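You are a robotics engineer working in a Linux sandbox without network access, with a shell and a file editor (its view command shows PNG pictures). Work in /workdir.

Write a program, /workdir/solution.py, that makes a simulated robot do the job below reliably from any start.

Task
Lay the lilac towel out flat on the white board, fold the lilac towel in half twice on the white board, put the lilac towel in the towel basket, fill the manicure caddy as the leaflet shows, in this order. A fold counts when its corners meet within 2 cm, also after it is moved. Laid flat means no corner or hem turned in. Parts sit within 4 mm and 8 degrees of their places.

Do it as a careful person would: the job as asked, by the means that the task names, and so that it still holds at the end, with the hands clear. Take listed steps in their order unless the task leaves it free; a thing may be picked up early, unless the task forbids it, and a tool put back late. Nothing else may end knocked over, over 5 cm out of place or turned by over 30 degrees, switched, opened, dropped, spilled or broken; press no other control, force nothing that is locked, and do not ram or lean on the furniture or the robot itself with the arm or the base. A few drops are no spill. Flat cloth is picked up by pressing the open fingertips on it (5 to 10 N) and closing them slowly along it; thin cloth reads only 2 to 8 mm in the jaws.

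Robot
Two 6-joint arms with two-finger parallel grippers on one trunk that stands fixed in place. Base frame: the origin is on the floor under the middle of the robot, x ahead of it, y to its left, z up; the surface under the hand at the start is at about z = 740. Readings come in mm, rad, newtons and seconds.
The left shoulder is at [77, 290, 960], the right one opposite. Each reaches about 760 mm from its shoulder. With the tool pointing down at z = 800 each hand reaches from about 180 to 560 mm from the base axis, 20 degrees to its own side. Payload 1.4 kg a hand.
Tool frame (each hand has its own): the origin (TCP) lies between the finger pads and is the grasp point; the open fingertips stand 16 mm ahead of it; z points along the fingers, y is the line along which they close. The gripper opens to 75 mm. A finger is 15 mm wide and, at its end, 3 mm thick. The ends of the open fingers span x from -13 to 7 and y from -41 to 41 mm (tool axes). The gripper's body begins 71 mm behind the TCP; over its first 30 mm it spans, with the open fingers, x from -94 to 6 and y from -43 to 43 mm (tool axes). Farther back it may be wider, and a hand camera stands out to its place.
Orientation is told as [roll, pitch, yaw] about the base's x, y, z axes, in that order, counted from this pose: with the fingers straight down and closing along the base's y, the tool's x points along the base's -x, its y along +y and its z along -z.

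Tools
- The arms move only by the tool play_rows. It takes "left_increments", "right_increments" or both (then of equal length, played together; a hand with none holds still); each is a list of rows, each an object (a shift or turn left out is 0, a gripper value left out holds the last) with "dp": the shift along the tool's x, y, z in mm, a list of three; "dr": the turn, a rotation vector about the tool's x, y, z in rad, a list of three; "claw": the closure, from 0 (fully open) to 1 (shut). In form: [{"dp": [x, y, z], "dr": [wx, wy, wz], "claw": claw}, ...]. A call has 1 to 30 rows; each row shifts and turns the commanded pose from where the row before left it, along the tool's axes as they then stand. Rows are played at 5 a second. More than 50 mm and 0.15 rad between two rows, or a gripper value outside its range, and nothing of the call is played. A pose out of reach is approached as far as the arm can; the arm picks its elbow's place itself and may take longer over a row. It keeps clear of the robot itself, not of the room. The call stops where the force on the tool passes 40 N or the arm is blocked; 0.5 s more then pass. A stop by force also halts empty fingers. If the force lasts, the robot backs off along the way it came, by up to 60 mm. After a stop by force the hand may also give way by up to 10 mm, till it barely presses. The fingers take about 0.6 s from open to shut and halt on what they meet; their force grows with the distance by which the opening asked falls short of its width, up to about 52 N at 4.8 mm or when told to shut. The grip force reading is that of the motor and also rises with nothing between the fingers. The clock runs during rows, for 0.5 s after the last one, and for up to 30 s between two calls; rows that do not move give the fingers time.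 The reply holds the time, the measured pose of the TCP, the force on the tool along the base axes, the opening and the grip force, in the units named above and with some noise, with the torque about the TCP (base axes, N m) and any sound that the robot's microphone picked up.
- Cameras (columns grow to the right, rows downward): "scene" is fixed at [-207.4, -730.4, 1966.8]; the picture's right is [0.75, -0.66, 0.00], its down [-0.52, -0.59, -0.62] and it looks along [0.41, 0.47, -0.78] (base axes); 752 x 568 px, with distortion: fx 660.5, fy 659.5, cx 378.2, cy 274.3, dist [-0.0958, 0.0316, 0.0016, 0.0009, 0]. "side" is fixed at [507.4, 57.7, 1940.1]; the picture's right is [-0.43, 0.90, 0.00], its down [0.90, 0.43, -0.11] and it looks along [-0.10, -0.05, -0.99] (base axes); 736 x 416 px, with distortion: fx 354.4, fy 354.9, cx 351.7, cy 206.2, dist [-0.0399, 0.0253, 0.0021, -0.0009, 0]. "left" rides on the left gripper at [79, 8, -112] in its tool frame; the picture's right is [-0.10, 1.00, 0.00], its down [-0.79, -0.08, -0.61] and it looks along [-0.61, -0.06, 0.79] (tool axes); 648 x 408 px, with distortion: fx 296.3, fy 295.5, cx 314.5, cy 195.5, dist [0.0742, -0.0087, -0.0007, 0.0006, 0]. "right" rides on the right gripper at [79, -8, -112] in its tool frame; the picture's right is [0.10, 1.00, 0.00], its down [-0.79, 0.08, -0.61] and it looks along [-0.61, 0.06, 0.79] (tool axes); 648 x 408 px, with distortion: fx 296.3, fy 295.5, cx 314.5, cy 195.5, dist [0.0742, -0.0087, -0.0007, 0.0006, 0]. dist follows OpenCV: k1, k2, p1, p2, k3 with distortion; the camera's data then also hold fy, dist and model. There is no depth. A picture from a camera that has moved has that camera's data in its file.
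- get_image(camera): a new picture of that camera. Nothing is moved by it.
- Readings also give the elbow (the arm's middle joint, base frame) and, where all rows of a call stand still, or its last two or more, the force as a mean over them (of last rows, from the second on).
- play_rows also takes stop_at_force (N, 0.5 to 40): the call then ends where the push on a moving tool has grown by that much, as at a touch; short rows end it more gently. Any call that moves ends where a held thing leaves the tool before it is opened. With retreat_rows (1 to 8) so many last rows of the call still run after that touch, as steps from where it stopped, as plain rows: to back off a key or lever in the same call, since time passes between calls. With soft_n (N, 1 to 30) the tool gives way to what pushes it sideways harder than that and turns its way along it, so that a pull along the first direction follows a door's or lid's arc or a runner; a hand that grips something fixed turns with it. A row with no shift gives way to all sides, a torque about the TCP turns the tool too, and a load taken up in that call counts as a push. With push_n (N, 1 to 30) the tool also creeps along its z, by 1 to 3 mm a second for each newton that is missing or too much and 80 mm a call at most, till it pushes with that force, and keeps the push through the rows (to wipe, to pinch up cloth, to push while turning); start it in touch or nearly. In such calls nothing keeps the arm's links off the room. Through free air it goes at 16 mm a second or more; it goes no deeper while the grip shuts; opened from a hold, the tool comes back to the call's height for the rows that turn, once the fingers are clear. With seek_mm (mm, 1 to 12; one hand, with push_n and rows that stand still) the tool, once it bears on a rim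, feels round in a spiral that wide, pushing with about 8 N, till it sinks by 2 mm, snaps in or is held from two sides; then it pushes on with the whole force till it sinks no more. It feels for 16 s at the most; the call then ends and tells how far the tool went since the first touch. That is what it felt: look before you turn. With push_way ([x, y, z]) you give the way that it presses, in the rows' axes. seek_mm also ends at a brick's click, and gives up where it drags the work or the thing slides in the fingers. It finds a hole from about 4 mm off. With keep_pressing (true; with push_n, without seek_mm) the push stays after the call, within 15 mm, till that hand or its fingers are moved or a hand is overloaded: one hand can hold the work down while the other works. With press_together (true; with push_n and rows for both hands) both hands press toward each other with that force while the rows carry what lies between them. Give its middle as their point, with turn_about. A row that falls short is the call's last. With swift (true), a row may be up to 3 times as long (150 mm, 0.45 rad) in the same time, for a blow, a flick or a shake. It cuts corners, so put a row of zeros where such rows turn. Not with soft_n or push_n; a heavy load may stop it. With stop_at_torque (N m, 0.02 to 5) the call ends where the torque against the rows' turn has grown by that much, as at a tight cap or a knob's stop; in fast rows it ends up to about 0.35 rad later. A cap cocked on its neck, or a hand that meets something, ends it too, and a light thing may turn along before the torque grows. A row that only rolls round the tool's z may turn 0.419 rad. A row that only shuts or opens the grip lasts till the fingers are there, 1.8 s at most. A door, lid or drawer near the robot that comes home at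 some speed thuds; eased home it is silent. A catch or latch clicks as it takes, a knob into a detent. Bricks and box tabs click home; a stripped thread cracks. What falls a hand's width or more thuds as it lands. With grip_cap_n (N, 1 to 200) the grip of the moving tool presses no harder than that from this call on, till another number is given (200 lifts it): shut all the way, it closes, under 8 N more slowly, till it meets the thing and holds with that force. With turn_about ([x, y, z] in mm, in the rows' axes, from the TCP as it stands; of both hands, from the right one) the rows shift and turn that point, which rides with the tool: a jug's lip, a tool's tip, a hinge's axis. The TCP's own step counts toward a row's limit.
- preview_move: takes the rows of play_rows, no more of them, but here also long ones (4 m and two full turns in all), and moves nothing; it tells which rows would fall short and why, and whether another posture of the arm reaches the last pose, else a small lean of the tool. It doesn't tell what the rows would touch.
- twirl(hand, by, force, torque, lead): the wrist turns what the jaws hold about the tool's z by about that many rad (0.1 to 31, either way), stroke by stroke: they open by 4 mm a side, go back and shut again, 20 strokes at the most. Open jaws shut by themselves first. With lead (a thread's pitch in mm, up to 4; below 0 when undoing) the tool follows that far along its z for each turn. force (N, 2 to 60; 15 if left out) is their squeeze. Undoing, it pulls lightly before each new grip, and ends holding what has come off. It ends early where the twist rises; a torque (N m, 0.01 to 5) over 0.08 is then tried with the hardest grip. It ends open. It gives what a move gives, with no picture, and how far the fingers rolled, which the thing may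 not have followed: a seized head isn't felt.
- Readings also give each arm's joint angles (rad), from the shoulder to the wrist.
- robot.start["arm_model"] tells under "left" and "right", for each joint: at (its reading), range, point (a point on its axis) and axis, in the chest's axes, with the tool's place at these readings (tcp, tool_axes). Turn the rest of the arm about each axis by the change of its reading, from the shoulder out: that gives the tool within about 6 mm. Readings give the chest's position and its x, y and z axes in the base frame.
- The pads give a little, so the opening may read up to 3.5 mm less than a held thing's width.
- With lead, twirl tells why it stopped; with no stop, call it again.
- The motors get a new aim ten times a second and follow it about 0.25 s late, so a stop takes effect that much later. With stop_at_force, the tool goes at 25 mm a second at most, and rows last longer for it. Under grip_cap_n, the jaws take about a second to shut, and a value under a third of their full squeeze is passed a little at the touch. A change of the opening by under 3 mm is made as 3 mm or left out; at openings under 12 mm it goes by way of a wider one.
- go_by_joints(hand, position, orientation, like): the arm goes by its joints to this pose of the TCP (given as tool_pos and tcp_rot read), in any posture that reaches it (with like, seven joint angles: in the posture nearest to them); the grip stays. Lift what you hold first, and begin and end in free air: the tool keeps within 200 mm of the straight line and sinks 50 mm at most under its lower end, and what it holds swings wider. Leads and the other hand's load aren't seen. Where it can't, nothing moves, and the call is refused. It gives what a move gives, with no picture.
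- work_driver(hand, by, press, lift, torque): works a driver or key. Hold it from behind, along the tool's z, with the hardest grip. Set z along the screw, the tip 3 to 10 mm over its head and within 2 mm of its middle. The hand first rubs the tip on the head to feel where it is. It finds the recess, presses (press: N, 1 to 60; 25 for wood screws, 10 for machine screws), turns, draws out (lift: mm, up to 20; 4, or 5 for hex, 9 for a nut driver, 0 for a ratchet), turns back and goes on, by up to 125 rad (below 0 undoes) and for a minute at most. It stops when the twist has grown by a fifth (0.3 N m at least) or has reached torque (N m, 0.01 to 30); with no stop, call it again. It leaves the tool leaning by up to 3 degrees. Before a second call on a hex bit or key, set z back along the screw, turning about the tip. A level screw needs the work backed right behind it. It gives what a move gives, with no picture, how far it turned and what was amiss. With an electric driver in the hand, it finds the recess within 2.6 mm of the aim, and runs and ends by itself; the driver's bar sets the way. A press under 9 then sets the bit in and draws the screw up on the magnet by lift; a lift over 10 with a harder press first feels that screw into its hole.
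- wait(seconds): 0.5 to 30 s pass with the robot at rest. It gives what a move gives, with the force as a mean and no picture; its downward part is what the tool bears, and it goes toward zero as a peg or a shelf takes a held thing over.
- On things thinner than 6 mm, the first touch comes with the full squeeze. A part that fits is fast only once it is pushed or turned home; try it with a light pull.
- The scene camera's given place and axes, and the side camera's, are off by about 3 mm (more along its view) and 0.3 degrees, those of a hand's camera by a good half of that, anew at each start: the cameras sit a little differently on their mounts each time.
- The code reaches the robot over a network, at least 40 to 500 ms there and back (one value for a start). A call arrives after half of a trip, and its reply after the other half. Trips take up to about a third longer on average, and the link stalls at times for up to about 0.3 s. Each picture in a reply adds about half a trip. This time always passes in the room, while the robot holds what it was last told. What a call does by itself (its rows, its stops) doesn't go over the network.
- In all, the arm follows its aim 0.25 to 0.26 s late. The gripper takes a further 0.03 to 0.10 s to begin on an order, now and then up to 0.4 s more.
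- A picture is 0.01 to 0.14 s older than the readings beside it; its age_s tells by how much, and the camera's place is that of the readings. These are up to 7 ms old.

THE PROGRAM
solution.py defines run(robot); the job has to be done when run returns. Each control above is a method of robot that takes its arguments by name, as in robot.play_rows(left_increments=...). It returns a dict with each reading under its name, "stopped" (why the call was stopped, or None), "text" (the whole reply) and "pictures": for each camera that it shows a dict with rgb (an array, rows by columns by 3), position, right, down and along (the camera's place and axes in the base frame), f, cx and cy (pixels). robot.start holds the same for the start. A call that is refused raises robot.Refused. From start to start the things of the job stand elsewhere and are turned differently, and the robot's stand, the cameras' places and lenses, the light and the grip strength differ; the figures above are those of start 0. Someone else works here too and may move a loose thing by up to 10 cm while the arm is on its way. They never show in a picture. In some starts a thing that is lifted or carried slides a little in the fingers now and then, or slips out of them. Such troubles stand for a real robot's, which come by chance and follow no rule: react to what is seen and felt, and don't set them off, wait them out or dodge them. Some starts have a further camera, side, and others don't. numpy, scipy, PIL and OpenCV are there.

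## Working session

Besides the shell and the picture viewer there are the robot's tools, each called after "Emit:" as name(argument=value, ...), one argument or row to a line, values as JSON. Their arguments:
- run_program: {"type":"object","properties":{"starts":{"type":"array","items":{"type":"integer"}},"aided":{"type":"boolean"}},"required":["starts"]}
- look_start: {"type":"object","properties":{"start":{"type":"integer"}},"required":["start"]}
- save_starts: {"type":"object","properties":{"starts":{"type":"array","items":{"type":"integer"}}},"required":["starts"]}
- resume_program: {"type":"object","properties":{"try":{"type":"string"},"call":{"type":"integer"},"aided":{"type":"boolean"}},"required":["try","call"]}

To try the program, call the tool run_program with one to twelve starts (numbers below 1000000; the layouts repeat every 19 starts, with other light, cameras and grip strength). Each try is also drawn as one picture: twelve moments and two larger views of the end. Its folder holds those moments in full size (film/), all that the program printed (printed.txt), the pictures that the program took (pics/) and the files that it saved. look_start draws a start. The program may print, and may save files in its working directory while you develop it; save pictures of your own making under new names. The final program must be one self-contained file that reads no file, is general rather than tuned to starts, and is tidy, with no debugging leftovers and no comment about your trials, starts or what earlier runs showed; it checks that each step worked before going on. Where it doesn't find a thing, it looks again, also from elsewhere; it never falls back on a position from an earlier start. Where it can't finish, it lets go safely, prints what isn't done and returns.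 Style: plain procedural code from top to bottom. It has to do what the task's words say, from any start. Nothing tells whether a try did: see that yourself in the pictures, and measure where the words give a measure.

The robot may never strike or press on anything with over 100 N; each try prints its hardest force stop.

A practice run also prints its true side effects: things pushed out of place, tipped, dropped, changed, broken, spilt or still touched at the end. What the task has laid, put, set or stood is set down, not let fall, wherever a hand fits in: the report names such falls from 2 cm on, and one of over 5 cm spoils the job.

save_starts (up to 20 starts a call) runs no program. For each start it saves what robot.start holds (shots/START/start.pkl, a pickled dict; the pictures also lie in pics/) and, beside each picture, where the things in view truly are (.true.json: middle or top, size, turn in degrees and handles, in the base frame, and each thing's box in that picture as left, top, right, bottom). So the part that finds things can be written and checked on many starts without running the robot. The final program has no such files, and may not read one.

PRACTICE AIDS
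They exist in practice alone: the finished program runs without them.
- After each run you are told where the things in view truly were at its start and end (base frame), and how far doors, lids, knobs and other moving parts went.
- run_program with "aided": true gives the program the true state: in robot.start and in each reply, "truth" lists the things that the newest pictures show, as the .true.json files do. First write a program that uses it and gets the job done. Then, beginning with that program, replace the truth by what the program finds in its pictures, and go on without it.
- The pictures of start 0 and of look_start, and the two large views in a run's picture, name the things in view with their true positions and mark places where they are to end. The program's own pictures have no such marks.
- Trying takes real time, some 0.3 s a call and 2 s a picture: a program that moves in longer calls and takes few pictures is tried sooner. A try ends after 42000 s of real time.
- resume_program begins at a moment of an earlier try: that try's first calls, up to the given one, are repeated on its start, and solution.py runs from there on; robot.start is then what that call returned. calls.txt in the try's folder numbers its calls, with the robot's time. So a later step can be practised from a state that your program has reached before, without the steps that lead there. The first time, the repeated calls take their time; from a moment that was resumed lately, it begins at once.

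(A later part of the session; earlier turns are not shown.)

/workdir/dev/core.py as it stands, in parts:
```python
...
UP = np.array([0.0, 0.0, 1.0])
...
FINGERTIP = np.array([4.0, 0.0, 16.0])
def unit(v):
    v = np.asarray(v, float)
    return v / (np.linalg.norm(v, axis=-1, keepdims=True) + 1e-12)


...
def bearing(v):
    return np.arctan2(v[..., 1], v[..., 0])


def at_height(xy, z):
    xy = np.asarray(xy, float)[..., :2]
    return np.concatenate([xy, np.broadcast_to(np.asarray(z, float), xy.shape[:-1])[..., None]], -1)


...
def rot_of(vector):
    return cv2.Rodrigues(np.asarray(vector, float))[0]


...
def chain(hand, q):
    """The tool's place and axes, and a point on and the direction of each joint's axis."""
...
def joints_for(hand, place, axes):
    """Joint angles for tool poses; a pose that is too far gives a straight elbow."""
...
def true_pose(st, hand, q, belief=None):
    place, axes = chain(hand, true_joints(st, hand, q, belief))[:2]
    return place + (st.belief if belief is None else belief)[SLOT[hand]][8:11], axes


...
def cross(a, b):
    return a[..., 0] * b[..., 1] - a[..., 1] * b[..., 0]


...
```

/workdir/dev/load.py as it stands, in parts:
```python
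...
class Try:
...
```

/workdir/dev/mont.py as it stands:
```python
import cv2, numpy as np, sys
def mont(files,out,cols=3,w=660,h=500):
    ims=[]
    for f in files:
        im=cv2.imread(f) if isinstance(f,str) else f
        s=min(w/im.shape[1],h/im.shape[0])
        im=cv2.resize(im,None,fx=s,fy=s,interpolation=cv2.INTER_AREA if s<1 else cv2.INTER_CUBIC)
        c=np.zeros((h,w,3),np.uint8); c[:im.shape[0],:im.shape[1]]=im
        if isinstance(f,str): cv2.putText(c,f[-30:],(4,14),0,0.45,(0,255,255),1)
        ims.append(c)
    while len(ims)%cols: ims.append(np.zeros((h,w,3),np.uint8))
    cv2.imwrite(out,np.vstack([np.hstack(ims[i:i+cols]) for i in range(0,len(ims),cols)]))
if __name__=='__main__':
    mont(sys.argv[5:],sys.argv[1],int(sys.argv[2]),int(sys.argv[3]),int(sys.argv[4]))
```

```bash
cd /workdir/dev; sed -e "s/^        print(d.*/        print(d[-12:].replace('_start',':'),'L%2d'%(T.k%19),'dt',*['%.1f'%(L[i]['r']['t']-[l['r']['t'] for l in L[:i] if 't' in l['r']][-1]) for i in idx[2:6]],'c1',*[P[k,0].round().astype(int).tolist() for k in (0,1,2,3,4,5)],'tips',*[ax[k,4:].round().astype(int).tolist() for k in (3,4)])/" t93.py > t94.py; python3 t94.py; cat ../src/40_move.py
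```

```text
025:145 L12 dt 3.0 4.2 4.8 6.3 c1 [-14, 32, -4] [-19, 22, -3] [-17, 24, -3] [-18, 24, -1] [-15, 20, -6] [-13, 20, -5] tips [492, -60, 985] [539, -453, 990]
025:147 L14 dt 2.8 4.2 5.0 6.2 c1 [-9, 44, 0] [-19, 38, 5] [-15, 38, 2] [-21, 34, 4] [-31, 23, -4] [-27, 29, -7] tips [460, -54, 981] [525, -436, 993]
025:148 L15 dt 2.9 4.2 4.9 6.0 c1 [-9, 44, -1] [-16, 36, -3] [-15, 36, -6] [-16, 35, 5] [-13, 36, 1] [-16, 32, -6] tips [472, -16, 983] [582, -403, 990]
025:149 L16 dt 3.1 4.2 5.1 6.2 c1 [-7, 42, -1] [-12, 36, -5] [-15, 34, -8] [-14, 33, 3] [-15, 29, 0] [-18, 26, -5] tips [469, -62, 983] [568, -453, 991]
025:150 L17 dt 2.9 4.2 4.8 5.8 c1 [-2, 44, 3] [-19, 38, 4] [-22, 35, -3] [-29, 27, -1] [-26, 28, 2] [-23, 30, -13] tips [472, 22, 977] [260, -291, 996]
025:151 L18 dt 3.0 4.2 4.8 6.2 c1 [-6, 45, -2] [-18, 39, -6] [-16, 38, -6] [-16, 38, 1] [-12, 33, -4] [-19, 26, -14] tips [477, -3, 985] [527, -362, 991]
025:151 L18 dt 3.0 4.2 4.5 6.3 c1 [-13, 43, 0] [-15, 37, 0] [-15, 35, 1] [-17, 32, 6] [-18, 29, -1] [-14, 31, 0] tips [465, -12, 979] [526, -360, 991]
025:152 L 0 dt 2.9 4.2 5.0 6.4 c1 [-10, 48, -1] [-27, 33, -1] [-27, 34, -6] [-29, 33, 0] [-34, 25, -12] [-29, 22, -7] tips [466, -78, 980] [531, -450, 991]
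025:153 L 1 dt 3.1 4.2 4.8 6.0 c1 [-13, 37, -1] [-18, 27, -3] [-15, 33, 1] [-16, 32, 5] [-13, 26, 1] [-13, 25, 1] tips [468, -23, 980] [463, -390, 990]
025:154 L 2 dt 3.1 4.2 4.6 6.3 c1 [-14, 41, -1] [-21, 32, 0] [-19, 33, -2] [-21, 30, 4] [-19, 32, 4] [-20, 30, -1] tips [463, 4, 978] [474, -350, 990]
025:154 L 2 dt 3.1 4.2 4.8 6.5 c1 [-16, 36, 3] [-21, 31, 6] [-18, 30, 6] [-19, 26, 10] [-15, 28, 10] [-13, 28, 8] tips [464, 20, 976] [480, -340, 992]
025:155 L 3 dt 2.9 4.2 4.8 6.3 c1 [-11, 42, -2] [-17, 33, 3] [-17, 34, -5] [-18, 35, -2] [-18, 27, -3] [-22, 25, -7] tips [477, -77, 983] [568, -447, 990]
025:156 L 4 dt 3.3 4.3 5.1 6.1 c1 [-7, 51, -1] [-14, 51, -4] [-23, 44, -10] [-16, 47, 2] [1, 83, -190] [0, 40, -19] tips [464, 28, 978] [239, -305, 996]
028:171 L 0 dt 3.1 4.2 6.0 6.4 c1 [-12, 48, -4] [-22, 42, -1] [-21, 41, 0] [-29, 35, 6] [-23, 37, -2] [-17, 37, -5] tips [479, -77, 983] [534, -453, 994]
028:174 L 3 dt 2.8 4.2 6.0 6.0 c1 [-12, 45, -2] [-13, 43, 3] [-13, 40, 1] [-14, 40, 4] [-17, 32, 1] [-15, 31, -9] tips [470, -78, 983] [571, -450, 992]
028:175 L 4 dt 3.3 4.5 6.2 6.3 c1 [-10, 47, 0] [-15, 42, 6] [-12, 41, 5] [-12, 39, 12] [-12, 41, 2] [-27, 36, -7] tips [458, 30, 980] [239, -308, 997]
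028:183 L12 dt 2.8 4.1 6.3 6.5 c1 [-14, 45, -2] [-21, 38, 4] [-19, 36, 5] [-22, 32, 6] [-19, 33, 0] [-16, 36, -2] tips [469, -44, 979] [540, -447, 992]
028:184 L13 dt 3.2 4.5 6.6 6.2 c1 [-13, 44, -3] [-20, 34, 6] [-17, 36, 1] [-21, 33, 6] [-23, 33, -7] [-26, 24, -10] tips [472, -9, 975] [237, -388, 993]
028:187 L16 dt 3.0 4.2 6.4 6.4 c1 [-19, 47, -1] [-26, 32, 1] [-26, 30, 1] [-25, 31, 1] [-26, 29, -5] [-26, 26, -9] tips [456, -57, 978] [565, -453, 990]
030:175 L 4 dt 3.4 4.8 6.5 6.2 c1 [-6, 36, 0] [-12, 32, -2] [-13, 29, 1] [-14, 27, 6] [-47, 60, -130] [69, 12, -6] tips [480, 27, 979] [239, -307, 996]
030:177 L 6 dt 3.0 4.2 5.8 6.1 c1 [-5, 37, -3] [-6, 32, -5] [-15, 30, -12] [-13, 32, -7] [-12, 25, -9] [41, 58, -16] tips [479, -32, 980] [429, -401, 991]
030:180 L 9 dt 3.2 4.4 6.4 6.2 c1 [-4, 38, -1] [-11, 35, -5] [-16, 33, -8] [-13, 33, -2] [-8, 75, -192] [58, 45, -18] tips [472, -7, 979] [235, -347, 996]
030:181 L10 dt 3.2 4.3 5.7 6.2 c1 [-3, 32, -6] [-2, 30, 0] [-2, 27, -5] [-4, 28, -2] [-2, 19, -10] [-2, 20, -7] tips [494, -78, 985] [439, -435, 991]
030:183 L12 dt 3.1 4.2 6.1 6.3 c1 [-7, 31, -2] [-13, 23, -4] [-15, 20, -7] [-19, 18, -3] [-6, 21, -6] [-7, 19, -3] tips [493, -47, 979] [537, -448, 991]
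030:184 L13 dt 3.2 4.5 6.6 6.2 c1 [-3, 35, -3] [-15, 32, -6] [-16, 28, -10] [-15, 30, -4] [2, 62, -198] [60, 49, -14] tips [484, -21, 981] [237, -388, 995]
030:185 L14 dt 3.1 4.0 6.1 6.2 c1 [-5, 36, -1] [-6, 32, -6] [-13, 30, -10] [-12, 32, -5] [-6, 28, -6] [-17, 19, -13] tips [474, -59, 983] [530, -433, 993]
030:190 L 0 dt 3.2 4.3 6.1 6.4 c1 [-5, 35, -2] [-13, 28, 4] [-13, 28, -3] [-14, 30, 0] [-13, 27, -3] [-14, 23, -5] tips [493, -71, 980] [530, -455, 993]
030:191 L 1 dt 3.2 4.4 5.8 6.6 c1 [-4, 34, -1] [-14, 26, -4] [-14, 26, -3] [-16, 24, -1] [-6, 22, -3] [-6, 21, -3] tips [483, -31, 982] [467, -389, 992]
030:193 L 3 dt 3.2 4.5 6.2 6.5 c1 [-8, 26, 0] [-7, 22, 6] [-6, 21, 1] [-7, 21, 4] [-6, 20, -3] [-5, 18, -2] tips [492, -75, 983] [565, -450, 991]
030:197 L 7 dt 3.1 4.3 5.9 6.4 c1 [-4, 37, 0] [-19, 34, -1] [-28, 35, -30] [-85, 101, -187] [27, 61, -205] [10, 46, -16] tips [478, 3, 978] [500, -360, 990]
# ---------------------------------------------------------------- room for the hands

BODY_BALLS = np.array([[85, 0, -119, 31], [45, 0, -110, 22], [-44, 0, -166, 45], [-44, 0, -120, 40]]
                      + [[x, y, -88, 24] for x in (-16, -72) for y in (-32, 0, 32)], float)
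FINGER_BALLS = np.array([[-3, 1, 6, 9], [-8, 2, -10, 14], [-14, 3, -28, 20], [-8, 12, -56, 17], [-34, 12, -56, 17]], float)
SHELF_MARGINS = np.repeat([0.0, 18.0, 11.0], [2, 8, 10])


def balls(place, axes, width, fingers=True):
    """Centres and radii of balls that fill the hand at these poses."""
    parts = [BODY_BALLS] + [(FINGER_BALLS + [0, width / 2, 0, 0]) * [1, side, 1, 1] for side in (-1, 1) if fingers]
    parts = np.concatenate(parts)
    return place[..., None, :] + parts[:, :3] @ np.swapaxes(axes, -1, -2), parts[:, 3]


def block(pose, size, top, rim=0.0):
    """An upright prism to keep clear of: a rectangle with a rounded rim about it."""
    return SimpleNamespace(pose=np.asarray(pose, float), size=np.asarray(size, float), top=top, rim=rim)


def gap_to(thing, centres, radii):
    beside = norm(np.maximum(np.abs(local_to(thing.pose, centres)) - thing.size / 2, 0)) - thing.rim
    above = centres[..., 2] - thing.top
    return (np.hypot(np.maximum(beside, 0), np.maximum(above, 0)) + np.minimum(np.maximum(beside, above), 0) - radii).min(-1)


def round_the_board(st):
    """Blocks for what stands about the board: the robot's shelf, the bottles, the leaflet and the basket or, once seen, its walls."""
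    board, (far, side) = pose_of(st, "board"), BOARD_SIZE / 2
    parts = [(board, (0, side + 320), (900, 600), 838), (board, (far + 230, side + 50), (400, 640), 1010)]
    if st.basket is None:
        parts.append((board, (0, -side - 310), (900, 600), BASKET_RIM + 4))
    else:
        parts += [(st.basket, way * (BASKET_SIZE / 2 - 8), np.where(way, 20, BASKET_SIZE), BASKET_RIM + 4) for way in np.r_[np.eye(2), -np.eye(2)]]
    return [block([0, 0, 0], SHELF_SIZE, SHELF_TOP + 20, 28)] + [block([*placed(pose, [*place, 0])[:2], pose[2]], size, top)
                                                                 for pose, place, size, top in parts]


def in_the_way(st, hand):
    """The blocks about the board, and one for the other hand while that holds the towel."""
    centres = balls(*pose_now(st, OTHER[hand]), 40.0)[0]
    middle = (centres.min(0) + centres.max(0)) / 2
    other = block([*middle[:2], 0], np.ptp(centres, axis=0)[:2], centres[:, 2].max() + 60, 45)
    return [other] * (OTHER[hand] in st.grips) + round_the_board(st)


def clearance(place, axes, width, things):
    """The smallest gap between the hand and these things, the table and the robot's own stand."""
    centres, radii = balls(place, axes, width)
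    stand = [block([0, 0, 0], SHELF_SIZE, SHELF_TOP), block([0, 0, 0], (0, 0), 2000, 70)]
    stand += [block([*arm_base(hand)[:2], 0], (0, 0), 1040, 70) for hand in HANDS]
    body, body_radii = balls(place, axes, width, fingers=False)
    gaps = [gap_to(thing, centres, radii) for thing in things + stand] + [(body[..., 2] - body_radii).min(-1) - BOARD_Z]
    gaps.append(gap_to(stand[0], centres, radii + SHELF_MARGINS))
    return np.min(gaps, 0)


def arms_apart(st, poses):
    """The room to spare between the two arms when the hands have these poses."""
    (a, a_radii), (b, b_radii) = [balls(*poses[hand], 40.0) for hand in HANDS]
    joints = [chain(hand, joints_to_read(st, hand, *poses[hand]))[2] for hand in HANDS]
    left, right = [np.linspace(points[1:4], points[2:5], 9).reshape(-1, 3) for points in joints]
    return min((norm(a[:, None] - b) - a_radii[:, None] - b_radii).min() - 15, norm(left[:, None] - right).min() - 150)


def reachable(st, hand, place, axes):
    return joint_room(joints_to_read(st, hand, place, axes))


# ---------------------------------------------------------------- moving the arms

def joints_now(st, hand):
    return joints_for(hand, *read_pose(st.reply, hand))


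def pose_now(st, hand):
    return true_pose(st, hand, joints_now(st, hand))


def claw_for(width):
    return float(np.clip(1 - width / 75.0, 0, 1))


def rows_needed(paths, shift, angle):
    """For each step of these paths in joint space, how many rows it takes at this shift and turn a row."""
    needed = 1e-6
    for hand, path in paths.items():
        places, axes = zip(*[chain(hand, q)[:2] for q in path])
        turns = norm(vec_of(np.swapaxes(axes[:-1], 1, 2) @ np.array(axes[1:])))
        needed = np.maximum(needed, np.maximum(norm(np.diff(places, axis=0)) / shift, turns / angle))
    return needed


def play(st, aims, widths=None, **options):
    """Play aims in joint space, one a row where that is allowed. widths: for a hand, the openings that it takes along the way."""
    paths = {hand: np.concatenate([[st.aim[hand]], path]) for hand, path in aims.items()}
    steps = [(index, part / count) for index, count in enumerate(np.ceil(rows_needed(paths, 48.0, 0.144)))
             for part in range(1, int(count) + 1)]
    for first in range(0, len(steps), 30):
        rows = {}
        for hand, path in paths.items():
            place, axes = chain(hand, st.aim[hand])[:2]
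            rows[hand + "_increments"] = []
            for index, share in steps[first:first + 30]:
                st.aim[hand] = path[index] + share * (path[index + 1] - path[index])
                new_place, new_axes = chain(hand, st.aim[hand])[:2]
                row = {"dp": (axes.T @ (new_place - place)).tolist(), "dr": vec_of(axes.T @ new_axes).tolist()}
                if hand in (widths or {}):
                    row["claw"] = claw_for(np.broadcast_to(widths[hand], len(path) - 1)[index])
                rows[hand + "_increments"].append(row)
                place, axes = new_place, new_axes
        st.reply = st.robot.play_rows(**rows, **options)
        if st.reply["stopped"] or "out of reach" in st.reply["text"]:
            for hand in aims:
                st.aim[hand], st.adrift[hand] = joints_now(st, hand), True
            return False
    return True


def follow(st, paths, speed=45.0, widths=None, **options):
    """Move along paths in joint space, of equal length; each joint's aim leads it by its drag."""
    aims = {}
    for hand, path in paths.items():
        moves = np.diff(np.concatenate([[joints_now(st, hand)], path]), axis=0)
        led = np.clip(path + JOINT_DRAG * np.tanh(moves * len(path) / 0.01), JOINT_LOW - 0.02, JOINT_HIGH + 0.02)
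        aims[hand] = np.concatenate([[st.aim[hand]], led])
    done = np.r_[0, np.cumsum(rows_needed(aims, speed, 0.13))]
    count = int(np.ceil(done[-1] + min(2.5, done[-1]) + 0.5))
    pace = np.minimum(np.minimum((np.arange(count) + 1) / 2, (count - np.arange(count) - 0.5) / 3.5), 1)
    marks = np.cumsum(pace) * done[-1] / pace.sum()
    return play(st, {hand: np.stack([np.interp(marks, done, joint) for joint in path.T], -1)
                     for hand, path in aims.items()}, widths, **options)


def through(st, hand, poses):
    """A path in joint space on straight lines through true poses, from where the hand is."""
    poses, shares = [pose_now(st, hand)] + list(poses), np.linspace(0, 1, 13)[1:]
    path = []
    for (start, start_axes), (end, end_axes) in zip(poses, poses[1:]):
        first, last = joints_to_read(st, hand, start, start_axes), joints_to_read(st, hand, end, end_axes)
        swing = vec_of(start_axes.T @ end_axes)
        for share in shares:
            axes = start_axes @ rot_of(share * swing) if norm(swing) < 0.5 else true_pose(st, hand, first + share * (last - first))[1]
            path.append(joints_to_read(st, hand, start + share * (end - start), axes))
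    return np.clip(path, JOINT_LOW, JOINT_HIGH)


def go(st, poses, speed=30.0, widths=None, **options):
    """Take hands on straight lines through their lists of poses."""
    return follow(st, {hand: through(st, hand, way) for hand, way in poses.items()}, speed, widths, **options)


def swing_to(st, goals, things, widths=None, speed=45.0):
    """Take hands to poses by their joints, by a higher way where the direct one passes too near these things."""
    paths = {}
    for hand, (place, axes) in goals.items():
        start, end = joints_now(st, hand), np.clip(joints_to_read(st, hand, place, axes), JOINT_LOW, JOINT_HIGH)
        best = (-np.inf, None)
        for rise in (0.0, 0.15, 0.3, 0.5, 0.7):
            shares = np.linspace(0, 1, 25)[1:, None]
            arch = np.minimum(1.6 * np.sin(np.pi * shares), 1) * rise * np.array([0, -1, 0.25, 0.4, 0, 0])
            path = np.clip(start + shares * (end - start) + arch, JOINT_LOW, JOINT_HIGH)
            places, turned = map(np.array, zip(*[true_pose(st, hand, q) for q in path]))
            gaps = np.minimum(clearance(places, turned, 75.0, things), places[:, 2] - 790)
            spare = min((gaps - np.minimum(25, np.linspace(gaps[0], gaps[-1], len(gaps)) - 3)).min(), 0)
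            best = max(best, (spare, path), key=lambda item: item[0])
        paths[hand] = best[1]
    arrived = follow(st, paths, speed, widths)
    for hand in goals:
        if arrived and st.adrift[hand]:
            anchor(st, hand)
    return arrived


def anchor(st, hand):
    """After a stop the commanded pose is only roughly known: set it anew."""
    place, axes = chain(hand, st.aim[hand])[:2]
    angles = Rotation.from_matrix(axes @ tool_axes(0.0, 0.0).T).as_euler("xyz")
    try:
        st.reply = st.robot.go_by_joints(hand=hand, position=place.tolist(), orientation=angles.tolist(),
                                         like=st.reply[hand + "_joint angles"])
        st.adrift[hand] = bool(st.reply["stopped"])
    except st.robot.Refused:
        pass


def settle(st, goals, within=2.0, tries=3):
    """Close in on true poses, joint by joint, against the joints' drag."""
    for _ in range(tries):
        aims = {}
        for hand, (place, axes) in goals.items():
            now, now_axes = pose_now(st, hand)
            if norm(now - place) > within or norm(vec_of(now_axes.T @ axes)) > 0.01 * within:
                q, wanted = joints_now(st, hand), joints_to_read(st, hand, place, axes)
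                way = np.sign(wanted - q) * (np.abs(wanted - q) > 0.0008 * within)
                lead = np.clip(way * (st.aim[hand] - q), 0.6 * JOINT_DRAG, 1.6 * JOINT_DRAG)
                aims[hand] = np.clip(q + 0.8 * (wanted - q) + way * lead, JOINT_LOW - 0.03, JOINT_HIGH + 0.03)
        if not aims:
            return True
        shift_aims(st, aims)
    return all(norm(pose_now(st, hand)[0] - place) <= within for hand, (place, _) in goals.items())


def shift_aims(st, aims, widths=None, rows=3):
    """Bring the aims straight to these joint angles."""
    rows = max(rows, *[int(np.abs(aim - st.aim[hand]).sum() / 0.09) + 1 for hand, aim in aims.items()])
    return play(st, {hand: np.linspace(st.aim[hand], aim, rows + 1)[1:] for hand, aim in aims.items()}, widths)


def tip_pose(tip, axes):
    return tip - axes @ FINGERTIP, axes


def tip_now(st, hand):
    place, axes = pose_now(st, hand)
    return place + axes @ FINGERTIP


def least_costly(st, hand, tip, axes, cost, things, width, room=0.05):
    """Of these axes, the least costly with which the fingertips get to tip: (cost, pose), or (inf, None)."""
    place = tip - axes @ FINGERTIP
    q = joints_to_read(st, hand, place, axes)
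    cost = np.where(joint_room(q) > room, cost + np.maximum(0.85 - q[:, 2], 0), np.inf)
    fit = np.isfinite(cost)
    cost[fit] += np.where(clearance(place[fit], axes[fit], width, things) > 5, 0, np.inf)
    best = cost.argmin()
    return cost[best], (place[best], axes[best]) if np.isfinite(cost[best]) else None


def leaning(st, hand, tip, axes, things, width=5.0):
    """The pose nearest to these axes that has the fingertips at tip, or as near to it as the arm reaches."""
    spin, lean = [grid.ravel() for grid in np.meshgrid(np.arange(-12, 13) * 0.15, np.arange(-10, 29) * 0.05)]
    facing = turn(2, azimuth(hand, tip))
    easy = arm_base(hand) + 400 * turn(2, azimuth(hand, pose_of(st, "board")))[:, 0]
    for share in np.linspace(0, 1, 21):
        choices = facing @ turn(1, -lean) @ facing.T @ turn(2, spin) @ rot_of(min(4 * share, 1) * np.cross(UP, axes[:, 2])) @ axes
        pose = least_costly(st, hand, tip + share * (easy - tip) * [1, 1, 0], choices, np.abs(lean) + 1.5 * np.abs(spin), things, width)[1]
        if pose is not None:
            return pose
    raise OutOfReach("the arm does not get there")


def pressing(hand, q, force):
    """The aim at which an arm that is held at q pushes with this force at its fingertips."""
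    place, axes, points, ways = chain(hand, q)
    torques = np.cross(ways, place + axes @ FINGERTIP - points) @ force / 1000
    return q + torques / JOINT_STIFFNESS + 0.6 * JOINT_DRAG * np.tanh(torques / JOINT_STIFFNESS / JOINT_DRAG)


def set_jaws(st, widths, rows=1):
    """Open or shut the fingers, evenly over so many rows."""
    steps = {hand: np.linspace(st.reply[hand + "_grip_width"], width, rows + 1)[1:] for hand, width in widths.items()}
    tremble = np.array([0, 0, 0, 0, 0, 1e-3]) * ((rows - 1 - np.arange(rows)) % 2)[:, None]
    play(st, {hand: st.aim[hand] + tremble for hand in widths}, steps)


def park(st, hands):
    """Hands high and to the side, out of each other's way and of the cameras'."""
    spots = {hand: (np.array([290.0, 330.0 * SIDE[hand], 990.0]), tool_axes(0.0, 0.25)) for hand in hands}
    spots = {hand: spot for hand, spot in spots.items() if norm(pose_now(st, hand)[0] - spot[0]) > 40}
    if spots:
        swing_to(st, spots, round_the_board(st))


def viewpoint(st, hand, points, things, distance=420.0, unlike=(), side=UP, width=0.0):
    """A pose from which this hand's camera sees the points well: from about that side and distance."""
    random = np.random.default_rng(0)
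    count, middle, own = 30000, points.mean(0), st.camera[hand]
    margin = cv2.erode(finger_mask(st, hand, width), np.ones((25, 25), np.uint8), borderValue=0)
    sight = unit(np.c_[random.normal(0, 0.6, (count, 2)), np.ones(count)])
    tried = np.c_[middle + sight * distance * random.uniform(0.7, 1.5, (count, 1)), random.uniform(-0.3, 0.9, count),
                  random.normal(0, 0.35, count), random.uniform(-1.8, 1.8, count)]
    for spread in (1.0, 1.0, 0.5, 0.0):
        camera = tried[:, :3]
        axes = tool_axes(azimuth(hand, camera), tried[:, 3]) @ turn(0, tried[:, 4]) @ turn(2, tried[:, 5])
        place = camera - axes @ own.place
        q = joints_to_read(st, hand, place, axes)
        fit = (joint_room(q) > 0.08) & (q[:, 2] > 0.8) & (place[:, 2] > 850)
        fit[fit] = clearance(place[fit], axes[fit], width, things) > 30
        if not fit.any():
            raise OutOfReach("no pose to look from")
        place, axes, camera, q, tried = place[fit], axes[fit], camera[fit], q[fit], tried[fit]
        local, away = (points - place[:, None]) @ axes, camera[:, None] - points
        seen = sample(margin, project(own, local)) * ((local - own.place) @ own.axes[:, 2] > 50)
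        seen *= past_shelf(camera[:, None], points)
        score = (4 * seen.mean(1) - np.arccos(unit(away) @ side).mean(1)
                 - np.abs(np.log(norm(away).mean(1) / distance)) - 0.1 * norm(q - joints_now(st, hand)))
        for other in unlike:
            score -= 2.0 * np.exp(-(norm(unit(camera - middle) - unit(other - middle)) / 0.3) ** 2)
        best = tried[np.argsort(-score)[:40]]
        tried = np.repeat(best, 50, 0)
        tried = np.r_[best, tried + spread * random.normal(size=tried.shape) * [30, 30, 30, 0.1, 0.1, 0.2]]
    return place[score.argmax()], axes[score.argmax()]


def board_points(st):
    return placed(pose_of(st, "board"), level_grid((-200, -240), (201, 241), 80, BOARD_Z).reshape(-1, 3))


def look_over(st, hand, points, views=(), distance=420.0, side=UP):
    """Take the hand to where it sees these points, from a side that these views have not taken, and look."""
    things = in_the_way(st, hand)
    swing_to(st, {hand: viewpoint(st, hand, points, things, distance, [view.place for view in views], side)}, things, {hand: 0.0})
    return look_at_board(st, hand)


def locate_board(st, views):
    """Find the board in these views, else in new ones of the table ahead."""
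    for hand, ahead in (("left", 400.0), ("right", 400.0), ("left", 540.0), ("right", 540.0), (None, None)):
        if find_board(st, views):
            fitted = [register(st, seat_camera(st, view), "board", board_edges, (28, 12, 5, 3), 40)
                      for view in views if view.name in HANDS]
            if any(fitted) or hand is None:
                return
        else:
            set_pose(st, "board", (ahead or 0.0, 0.0, 0.0), 100.0)
        if hand:
            park(st, HANDS)
            things = round_the_board(st)
            views = views + [look(st, "scene")]
            swing_to(st, {hand: viewpoint(st, hand, board_points(st), things)}, things, {hand: 0.0})
            views.append(look(st, hand))
    raise GiveUp("the white board is not to be seen")
```

```bash
cd /workdir/dev; cat > t95.py <<'E'
from load import *
for d in sys.argv[1:]:
    T=Try('/workdir/runs/'+d); L=T.L; st=T.st
    e=[i for i,l in enumerate(L) if l['tag']=='put_away' and L[i-1]['tag']=='pinch'][0]
    st.belief=L[e]['belief'].copy(); st.seen_at=dict(L[e]['seen_at'])
    place,axes=chain('right',L[e+1]['aim']['right'])[:2]; print('==',d,L[e+1]['tag'],len(L[e+1]['kw']['right_increments']))
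    out=[]
    for r in L[e+1]['kw']['right_increments']:
        place=place+axes@np.array(r['dp']); axes=axes@rot_of(np.array(r['dr'])); p,R=true_pose(st,'right',joints_for('right',place,axes))
        inw=unit(at_height(R[:,1],0)); F=np.array([inw,np.cross(inw,UP),UP]); out.append([*(p+R@FINGERTIP),100*bearing(inw),100*R[:,2]@F[0],100*R[:,2]@F[1]])
    print(np.array(out)[::3].T.round().astype(int))
E
python3 t95.py 025_start156 030_start184 025_start150 025_start147; cat ../dev/rig.py; cat ../dev/exp.py | head -80
```

```text
== 025_start156 put_away 22
[[ 244  291  331  371  410  449  468  474]
 [-309 -338 -371 -402 -433 -465 -485 -492]
 [ 998 1026 1062 1098 1135 1172 1176 1174]
 [-306 -283 -259 -233 -208 -185 -164 -155]
 [ -12  -21  -25  -24  -17   -6    6   12]
 [  11    4   -8  -20  -31  -38  -42  -42]]
== 030_start184 put_away 29
[[ 240  275  309  341  374  407  440  463  477  486]
 [-391 -412 -438 -466 -491 -516 -541 -558 -570 -576]
 [1000 1029 1057 1084 1111 1139 1166 1177 1175 1172]
 [-313 -297 -278 -261 -242 -225 -208 -192 -178 -167]
 [ -12  -17  -20  -21  -19  -15   -8    1   11   19]
 [  -5   -7  -12  -21  -29  -37  -43  -48  -50  -51]]
== 025_start150 put_away 21
[[ 266  312  357  402  445  483  497]
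 [-295 -322 -354 -385 -416 -443 -458]
 [1001 1034 1063 1094 1124 1143 1135]
 [-310 -285 -259 -231 -204 -178 -155]
 [ -12  -20  -25  -24  -16   -6    4]
 [  17   11   -1  -13  -23  -30  -33]]
== 025_start147 put_away 22
[[ 516  457  397  338  279  220  161  136]
 [-443 -453 -463 -472 -480 -489 -497 -500]
 [ 992 1000 1002 1004  998 1001 1003 1004]
 [  -5  -28  -52  -76 -100 -123 -147 -157]
 [  27   26   24   23   21   20   21   21]
 [  15   16   16   17   16   17   18   19]]


# ======== experiment rig (development only)
import os, pickle, time, copy, traceback
np.set_printoptions(precision=1, suppress=True, linewidth=200)
RUN = int(os.path.basename(os.getcwd()).split('_')[0]) if os.path.basename(os.getcwd())[0].isdigit() else int(os.environ.get('RUN', 0))
START = int(os.getcwd().split('_start')[-1].split('_')[0]) if '_start' in os.getcwd() else 0


class Logged:
    def __init__(self, robot):
        self.robot, self.start, self.Refused, self.log, self.st, self.truth, self.tag = robot, robot.start, robot.Refused, [], None, robot.start.get('truth'), ''
        self.known = {}
        self.t0 = time.time()
        self.note(robot.start)

    def note(self, r):
        for t in r.get('truth') or []:
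            if 'centre' in t: self.known[t['name']] = t

    def __getattr__(self, name):
        def call(**kw):
            r = getattr(self.robot, name)(**kw)
            self.note(r)
            keep = {k: v for k, v in r.items() if k not in ('pictures', 'truth')}
            keep['pictures'] = {c: {k: v for k, v in p.items() if k != 'rgb'} for c, p in (r.get('pictures') or {}).items()}
            self.log.append(dict(n=len(self.log) + 1, call=name, kw=kw, tag=self.tag, r=keep, real=time.time() - self.t0, truth=dict(self.known),
                                 aim=dict(self.st.aim) if self.st else None, belief=self.st.belief.copy() if self.st else None,
                                 doubt=self.st.doubt.astype(np.float32) if self.st and name == 'get_image' else None,
                                 seen_at=dict(self.st.seen_at) if self.st else None))
            if r.get('stopped') or 'out of reach' in r.get('text', ''):
                say("   !! call", len(self.log), self.tag, r.get('stopped'), [l for l in r['text'].split(chr(10)) if 'reach' in l])
            return r
        return call

    def save(self):
        pickle.dump(self.log, open('log.pkl', 'wb'))


def mine(st, p):
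    """A true place in my frame (by the board)."""
    b = st.robot.known['white board']
    p = np.asarray(p, float)
    return placed(pose_of(st, 'board'), at_height(local_to(np.array([*b['centre'][:2], np.radians(b['yaw'] + 90)]), p), p[..., 2]))


def own_corners(st):
    return mine(st, st.robot.known['lilac towel']['own_corners'])


def tell(st, tag, hands=()):
    st.robot.tag = tag
    t = st.robot.known.get('lilac towel', {})
    s = '%s #%d t=%.0f real=%.0f open=%s' % (tag, len(st.robot.log), st.reply['t'], time.time() - st.robot.t0, t.get('lies_open'))
    for h in hands:
        p, R = pose_now(st, h)
        s += ' | %s %s w=%.1f F=%s' % (h[0], p, st.reply[h + '_grip_width'], st.reply[h + '_force'])
        if t:
            c = (own_corners(st) - p) @ R
            k = norm(c).argmin()
            s += ' corner%d in tool %s' % (k, c[k])
    say(s)


def resumed(robot):
    """The state that an earlier try had at the call from which this one goes on."""
    import glob
    here = robot.start
    for d in sorted(glob.glob('/workdir/runs/*_start%d' % START) + glob.glob('/workdir/runs/*_start%d_*' % START), reverse=True):
        if not os.path.exists(d + '/log.pkl') or os.path.samefile(d, '.'): continue
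        L = pickle.load(open(d + '/log.pkl', 'rb'))
        for i, l in enumerate(L):
            r = l['r']
            if 't' in r and abs(r['t'] - here['t']) < 0.6 and all(norm(np.subtract(r[h + '_tool_pos'], here[h + '_tool_pos'])) < 1.5 for h in HANDS):
                say('resumed from', d, l['n'], r['t'], here['t'])
                first = pickle.load(open(d + '/start.pkl', 'rb'))
                st = start_state(SimpleNamespace(start=first))
                shots = [e for e in L if e['doubt'] is not None]
                st.doubt = ([e for e in shots if e['n'] > l['n']] or shots[-1:])[0]['doubt'].astype(float)
                st.robot, st.reply, st.belief, st.aim, st.seen_at = robot, here, l['belief'].copy(), dict(l['aim']), dict(l['seen_at'])
                robot.known = {**l['truth'], **robot.known}
                return st, first
    raise SystemExit('no such moment')


def experiment(robot, body):
    robot = Logged(robot)
    if robot.start['t'] > 0.5:
        st, first = resumed(robot)
    else:
        st, first = start_state(robot), robot.start
    robot.st = st
    pickle.dump({k: ({c: {**p, 'rgb': np.zeros(p['rgb'].shape, np.uint8)} for c, p in v.items() if c in HANDS} if k == 'pictures' else v) for k, v in first.items()}, open('start.pkl', 'wb'))
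    try:
        body(st)
    except Exception:
        say(traceback.format_exc())
    finally:
        robot.save()


def say(*a):
    with open('res.txt', 'a') as f: print(*a, file=f)
print_ = print



DEPTH = [0]
def trace(name, after=None, before=None):
    """Log each call of a function of the program."""
    inner = globals()[name]
    def outer(st, *a, **k):
        n0, t0, tag = len(st.robot.log), st.reply['t'], st.robot.tag
        label = ' '.join([name] + [x if isinstance(x, str) else x.name for x in a if isinstance(x, str) or hasattr(x, 'socket')])
        st.robot.tag = label
        if before: say('  ' * DEPTH[0] + '> ' + label, before(st, *a, **k))
        DEPTH[0] += 1
        try: r = inner(st, *a, **k)
        finally: DEPTH[0] -= 1; st.robot.tag = tag
        try: extra = after(st, r, *a, **k) if after else r
        except Exception as e: extra = 'log failed %r' % e
        if extra != 'quiet': say('  ' * DEPTH[0] + label, '#%d-%d t=%.0f+%.0f' % (n0, len(st.robot.log), t0, st.reply['t'] - t0), extra)
        if DEPTH[0] <= 1: st.robot.save()
        return r
    globals()[name] = outer


def ints(x): return np.round(x).astype(int).tolist()
def r1(x): return np.round(x, 1).tolist()
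NAMES={'remover':'remover bottle','cuticle oil':'cuticle oil bottle','hand cream':'hand cream pot','base coat':'base coat bottle','red lacquer':'red lacquer bottle','plum lacquer':'plum lacquer bottle','top coat':'top coat bottle'}
def true_foot(st,b):
    t=st.robot.known[NAMES[b.name]]; return np.array([*t['centre'][:2],t['centre'][2]-b.height/2])
def true_hole(st,b):
    c=st.robot.known['manicure caddy']; return placed([*c['centre'][:2],np.radians(c['yaw'])],at_height(b.socket,CADDY_Z))
def rel(st,b): return r1(true_foot(st,b)-true_hole(st,b)), st.robot.known[NAMES[b.name]]['tilt']


def trace_bottles():
    trace('locate_board', lambda st, r, v: r1(pose_of(st, 'board')[:2] - st.robot.known['white board']['centre'][:2]))
    trace('survey_kit', lambda st, r: (r1(pose_of(st, 'caddy')[:2] - mine(st, st.robot.known['manicure caddy']['centre'])[:2]),
          [None if b.foot is None else int(norm((b.foot - mine(st, true_foot(st, b)))[:2])) for b in st.bottles]))
    trace('take_bottle', lambda st, r, b, p, t: (r, 'hold', p.hold, 'lean %.2f tilt %.1f' % (np.arccos(-p.take[2, 2]), p.tilt), st.reply['left_grip_width'], st.reply['left_grip_force']))
    trace('has_slid', lambda st, r, *a: 'SLID' if r else 'quiet')
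    trace('follow_caddy', lambda st, r, b, p, *a: (bool(r), 'mid', r1(held_pose(st, p)[0] + b.height / 2 * (held_pose(st, p)[1] - UP) - socket_of(st, b, CADDY_Z)), 'true', rel(st, b)))
    trace('release_bottle', lambda st, r, b, p: 'quiet', lambda st, b, p: (r1(held_pose(st, p)[0] - socket_of(st, b, CADDY_Z)), rel(st, b)))
    trace('seat_bottle', lambda st, r, b, p: (r, rel(st, b)))
    trace('stand_bottle', lambda st, r, b, *a: rel(st, b))
    trace('in_socket', lambda st, r, b, v: 'quiet' if r else (len(v), rel(st, b)))
    trace('fill_socket', lambda st, r, b: '')
    trace('fill_caddy', lambda st, r: [rel(st, b) for b in st.bottles])


def towel_truth(st): return st.robot.known.get('lilac towel', {})
def near_true(st, p):
    d = norm(own_corners(st)[:, :2] - np.asarray(p)[:2]); return '%d:%d' % (d.argmin(), d.min())
def in_tool(st, h):
    p, R = pose_now(st, h); c = (own_corners(st) - p) @ R; k = norm(c).argmin()
    return '%s w%.1f c%d%s' % (h[0], st.reply[h + '_grip_width'], k, ints(c[k]))
def on_board(st): return [ints(at_height(local_to(pose_of(st, 'board'), c), c[2] - BOARD_Z)) for c in own_corners(st)]
def gaps(st):
    c = own_corners(st); d = norm(c[:, None, :2] - c[None, :, :2]); e = norm(c[:, None] - c[None])
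    return 'pairs %s spread %d (3d %d)' % (sorted(ints(np.sort(d, 1)[:, 1])), d.max(), e.max())
FLAWS = {}
_flaws_of = flaws_of
def flaws_of(*a):
    FLAWS.clear(); FLAWS.update(_flaws_of(*a)); return dict(FLAWS)
def flaws(st): return {k: round(float(v), 2) for k, v in FLAWS.items() if v >= (0.98 if k == 'long' else 0.9)}


class Late(Exception): pass


def trace_cloth(limit=1e9):
    def seen(st, r, *a):
        return 'open %s area %.2f' % (towel_truth(st).get('lies_open'), r.area / 100300), ['%.2f@%s' % (c.like, near_true(st, c.place)) for c in towel_corners(r) if c.like > 0.1]
    inner = globals()['see_towel']
    def limited(st, *a):
        if st.reply['t'] - st.robot.start['t'] > limit: raise Late()
        return inner(st, *a)
    globals()['see_towel'] = limited
    trace('see_towel', seen)
    trace('shape_of', lambda st, r, towel, reached: (r and r[0], flaws(st), on_board(st)) if r or reached or towel.area > 90000 else 'quiet')
    trace('open_up', lambda st, r, t: 'quiet')
    trace('pinch', lambda st, r, grips, *a: (r, ['%s %.2f d%d' % (in_tool(st, h), getattr(g, 'sure', 1), g.depth) for h, g in grips.items()]))
    trace('draw_out', lambda st, r, h: (r, in_tool(st, h)))
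    trace('second_corner', lambda st, r, h: r and '%.2f@%s' % (r.sure, near_true(st, r.edge)))
    trace('spread_out', lambda st, r: ('span %d' % r, [in_tool(st, h) for h in HANDS]))
    trace('lay_back', lambda st, r: '')
    trace('turn_round', lambda st, r, t, a: ('%.2f' % a, on_board(st)))
    trace('fold_over', lambda st, r, *a: (r, [in_tool(st, h) for h in st.grips], gaps(st)))
    for name in ('fold_forward', 'fold_across', 'put_away'): trace(name, lambda st, r, c: (r, gaps(st), on_board(st)))
    trace('find_basket', lambda st, r: r1(st.basket[:2] - mine(st, st.robot.known["towel basket"]['centre'])[:2]))
    trace('in_basket', lambda st, r: (r, flaws(st), gaps(st), ints(own_corners(st)[:, 2])))
    trace('tend_towel', lambda st, r: 'TOWEL DONE')
import time, os, pickle
from kin import *
class X:
    def __init__(s,robot):
        s.robot=robot; s.LOG=[]; s.last=robot.start
        s.cmd={h:pose(robot.start,h) for h in ('left','right')}
        s.arm={h:load_arm(robot.start,h) for h in ('left','right')} if 'arm_model' in robot.start else None
        s.truth=robot.start.get('truth')
    def show(s,tag,r,t0,hands=('left','right')):
        s.last=r
        s.LOG.append((tag,r,dict(s.cmd)))
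        print(tag,'t',r['t'],'real %.1f'%(time.time()-t0),r['stopped'],[l for l in r['text'].split('\n') if not l.startswith(('left','right','chest','t:'))])
        for h in hands:
            p,R=pose(r,h)
            print('   ',h,'cmd',np.round(s.cmd[h][0],1),'err',np.round(p-s.cmd[h][0],1),np.round(np.degrees(logr(R@s.cmd[h][1].T)),2),'F',r[h+'_force'],'w',r[h+'_grip_width'],r[h+'_grip_force'])
    def go(s,tag,n=None,claw=None,hold=0,opt={},speed=30,**tg):
        kw=dict(opt)
        if n is None:
            n=max(1,int(np.ceil(max(max(np.linalg.norm(np.array(p)-s.cmd[h][0])/speed,np.linalg.norm(logr(s.cmd[h][1].T@R))/0.13) for h,(p,R) in tg.items()))))
        for h,(p,R) in tg.items():
            p0,Ra=s.cmd[h]; p=np.array(p,float)
            w=logr(Ra.T@R)/n
            rows=[];Rc=Ra
            for i in range(n):
                row={'dp':(Rc.T@(p-p0)/n).tolist(),'dr':w.tolist()}
                if claw is not None: row['claw']=claw
                rows.append(row); Rc=Rc@rv(w)
            kw[h+'_increments']=rows+[{}]*hold; s.cmd[h]=(p,R)
        t0=time.time(); r=s.robot.play_rows(**kw); s.show(tag,r,t0,list(tg)); return r
    def pic(s,c):
        t0=time.time(); r=s.robot.get_image(camera=c); print('pic',c,'real %.1f'%(time.time()-t0)); s.LOG.append(('pic '+c,r,dict(s.cmd),s.last)); return r
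    def save(s): pickle.dump(s.LOG,open('log.pkl','wb'))
```

```bash
cd /workdir/dev; sed -i "s/L\[e+1\]\['aim'\]/L[e]['aim']/" t95.py; python3 t95.py 025_start156 030_start184 025_start150 025_start147
```

```text
== 025_start156 put_away 22
[[ 459  429  392  356  321  285  250  235]
 [  24  -30  -81 -133 -185 -235 -285 -306]
 [ 992  984  985  987  989  992  994  995]
 [ 172  191  211  233  257  283  308 -309]
 [  37   23   11    1   -7  -10  -11  -10]
 [  38   40   38   34   28   21   14   12]]
== 030_start184 put_away 29
[[ 481  457  429  399  371  342  314  285  256  235]
 [ -23  -67 -109 -149 -191 -233 -274 -316 -357 -386]
 [ 984  986  987  987  988  990  991  993  994  995]
 [ 167  180  195  209  225  242  260  279  298  312]
 [  34   23   12    3   -6  -12  -16  -17  -14  -11]
 [  32   37   38   34   30   23   15    7   -1   -5]]
== 025_start150 put_away 21
[[ 469  437  401  367  331  296  265]
 [  18  -35  -85 -137 -186 -237 -283]
 [ 979  983  984  987  990  992  995]
 [ 158  181  204  230  257  284  309]
 [  36   24   12    3   -4   -8  -10]
 [  31   36   35   32   28   22   18]]
== 025_start147 put_away 22
[[ 463  473  483  493  502  512  521  525]
 [ -63 -121 -179 -238 -296 -355 -415 -440]
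 [ 980  987  989  991  985  987  989  990]
 [ 153  129  105   81   57   33    9   -1]
 [  30   30   29   29   26   26   27   27]
 [  18   18   17   17   14   14   15   15]]
```

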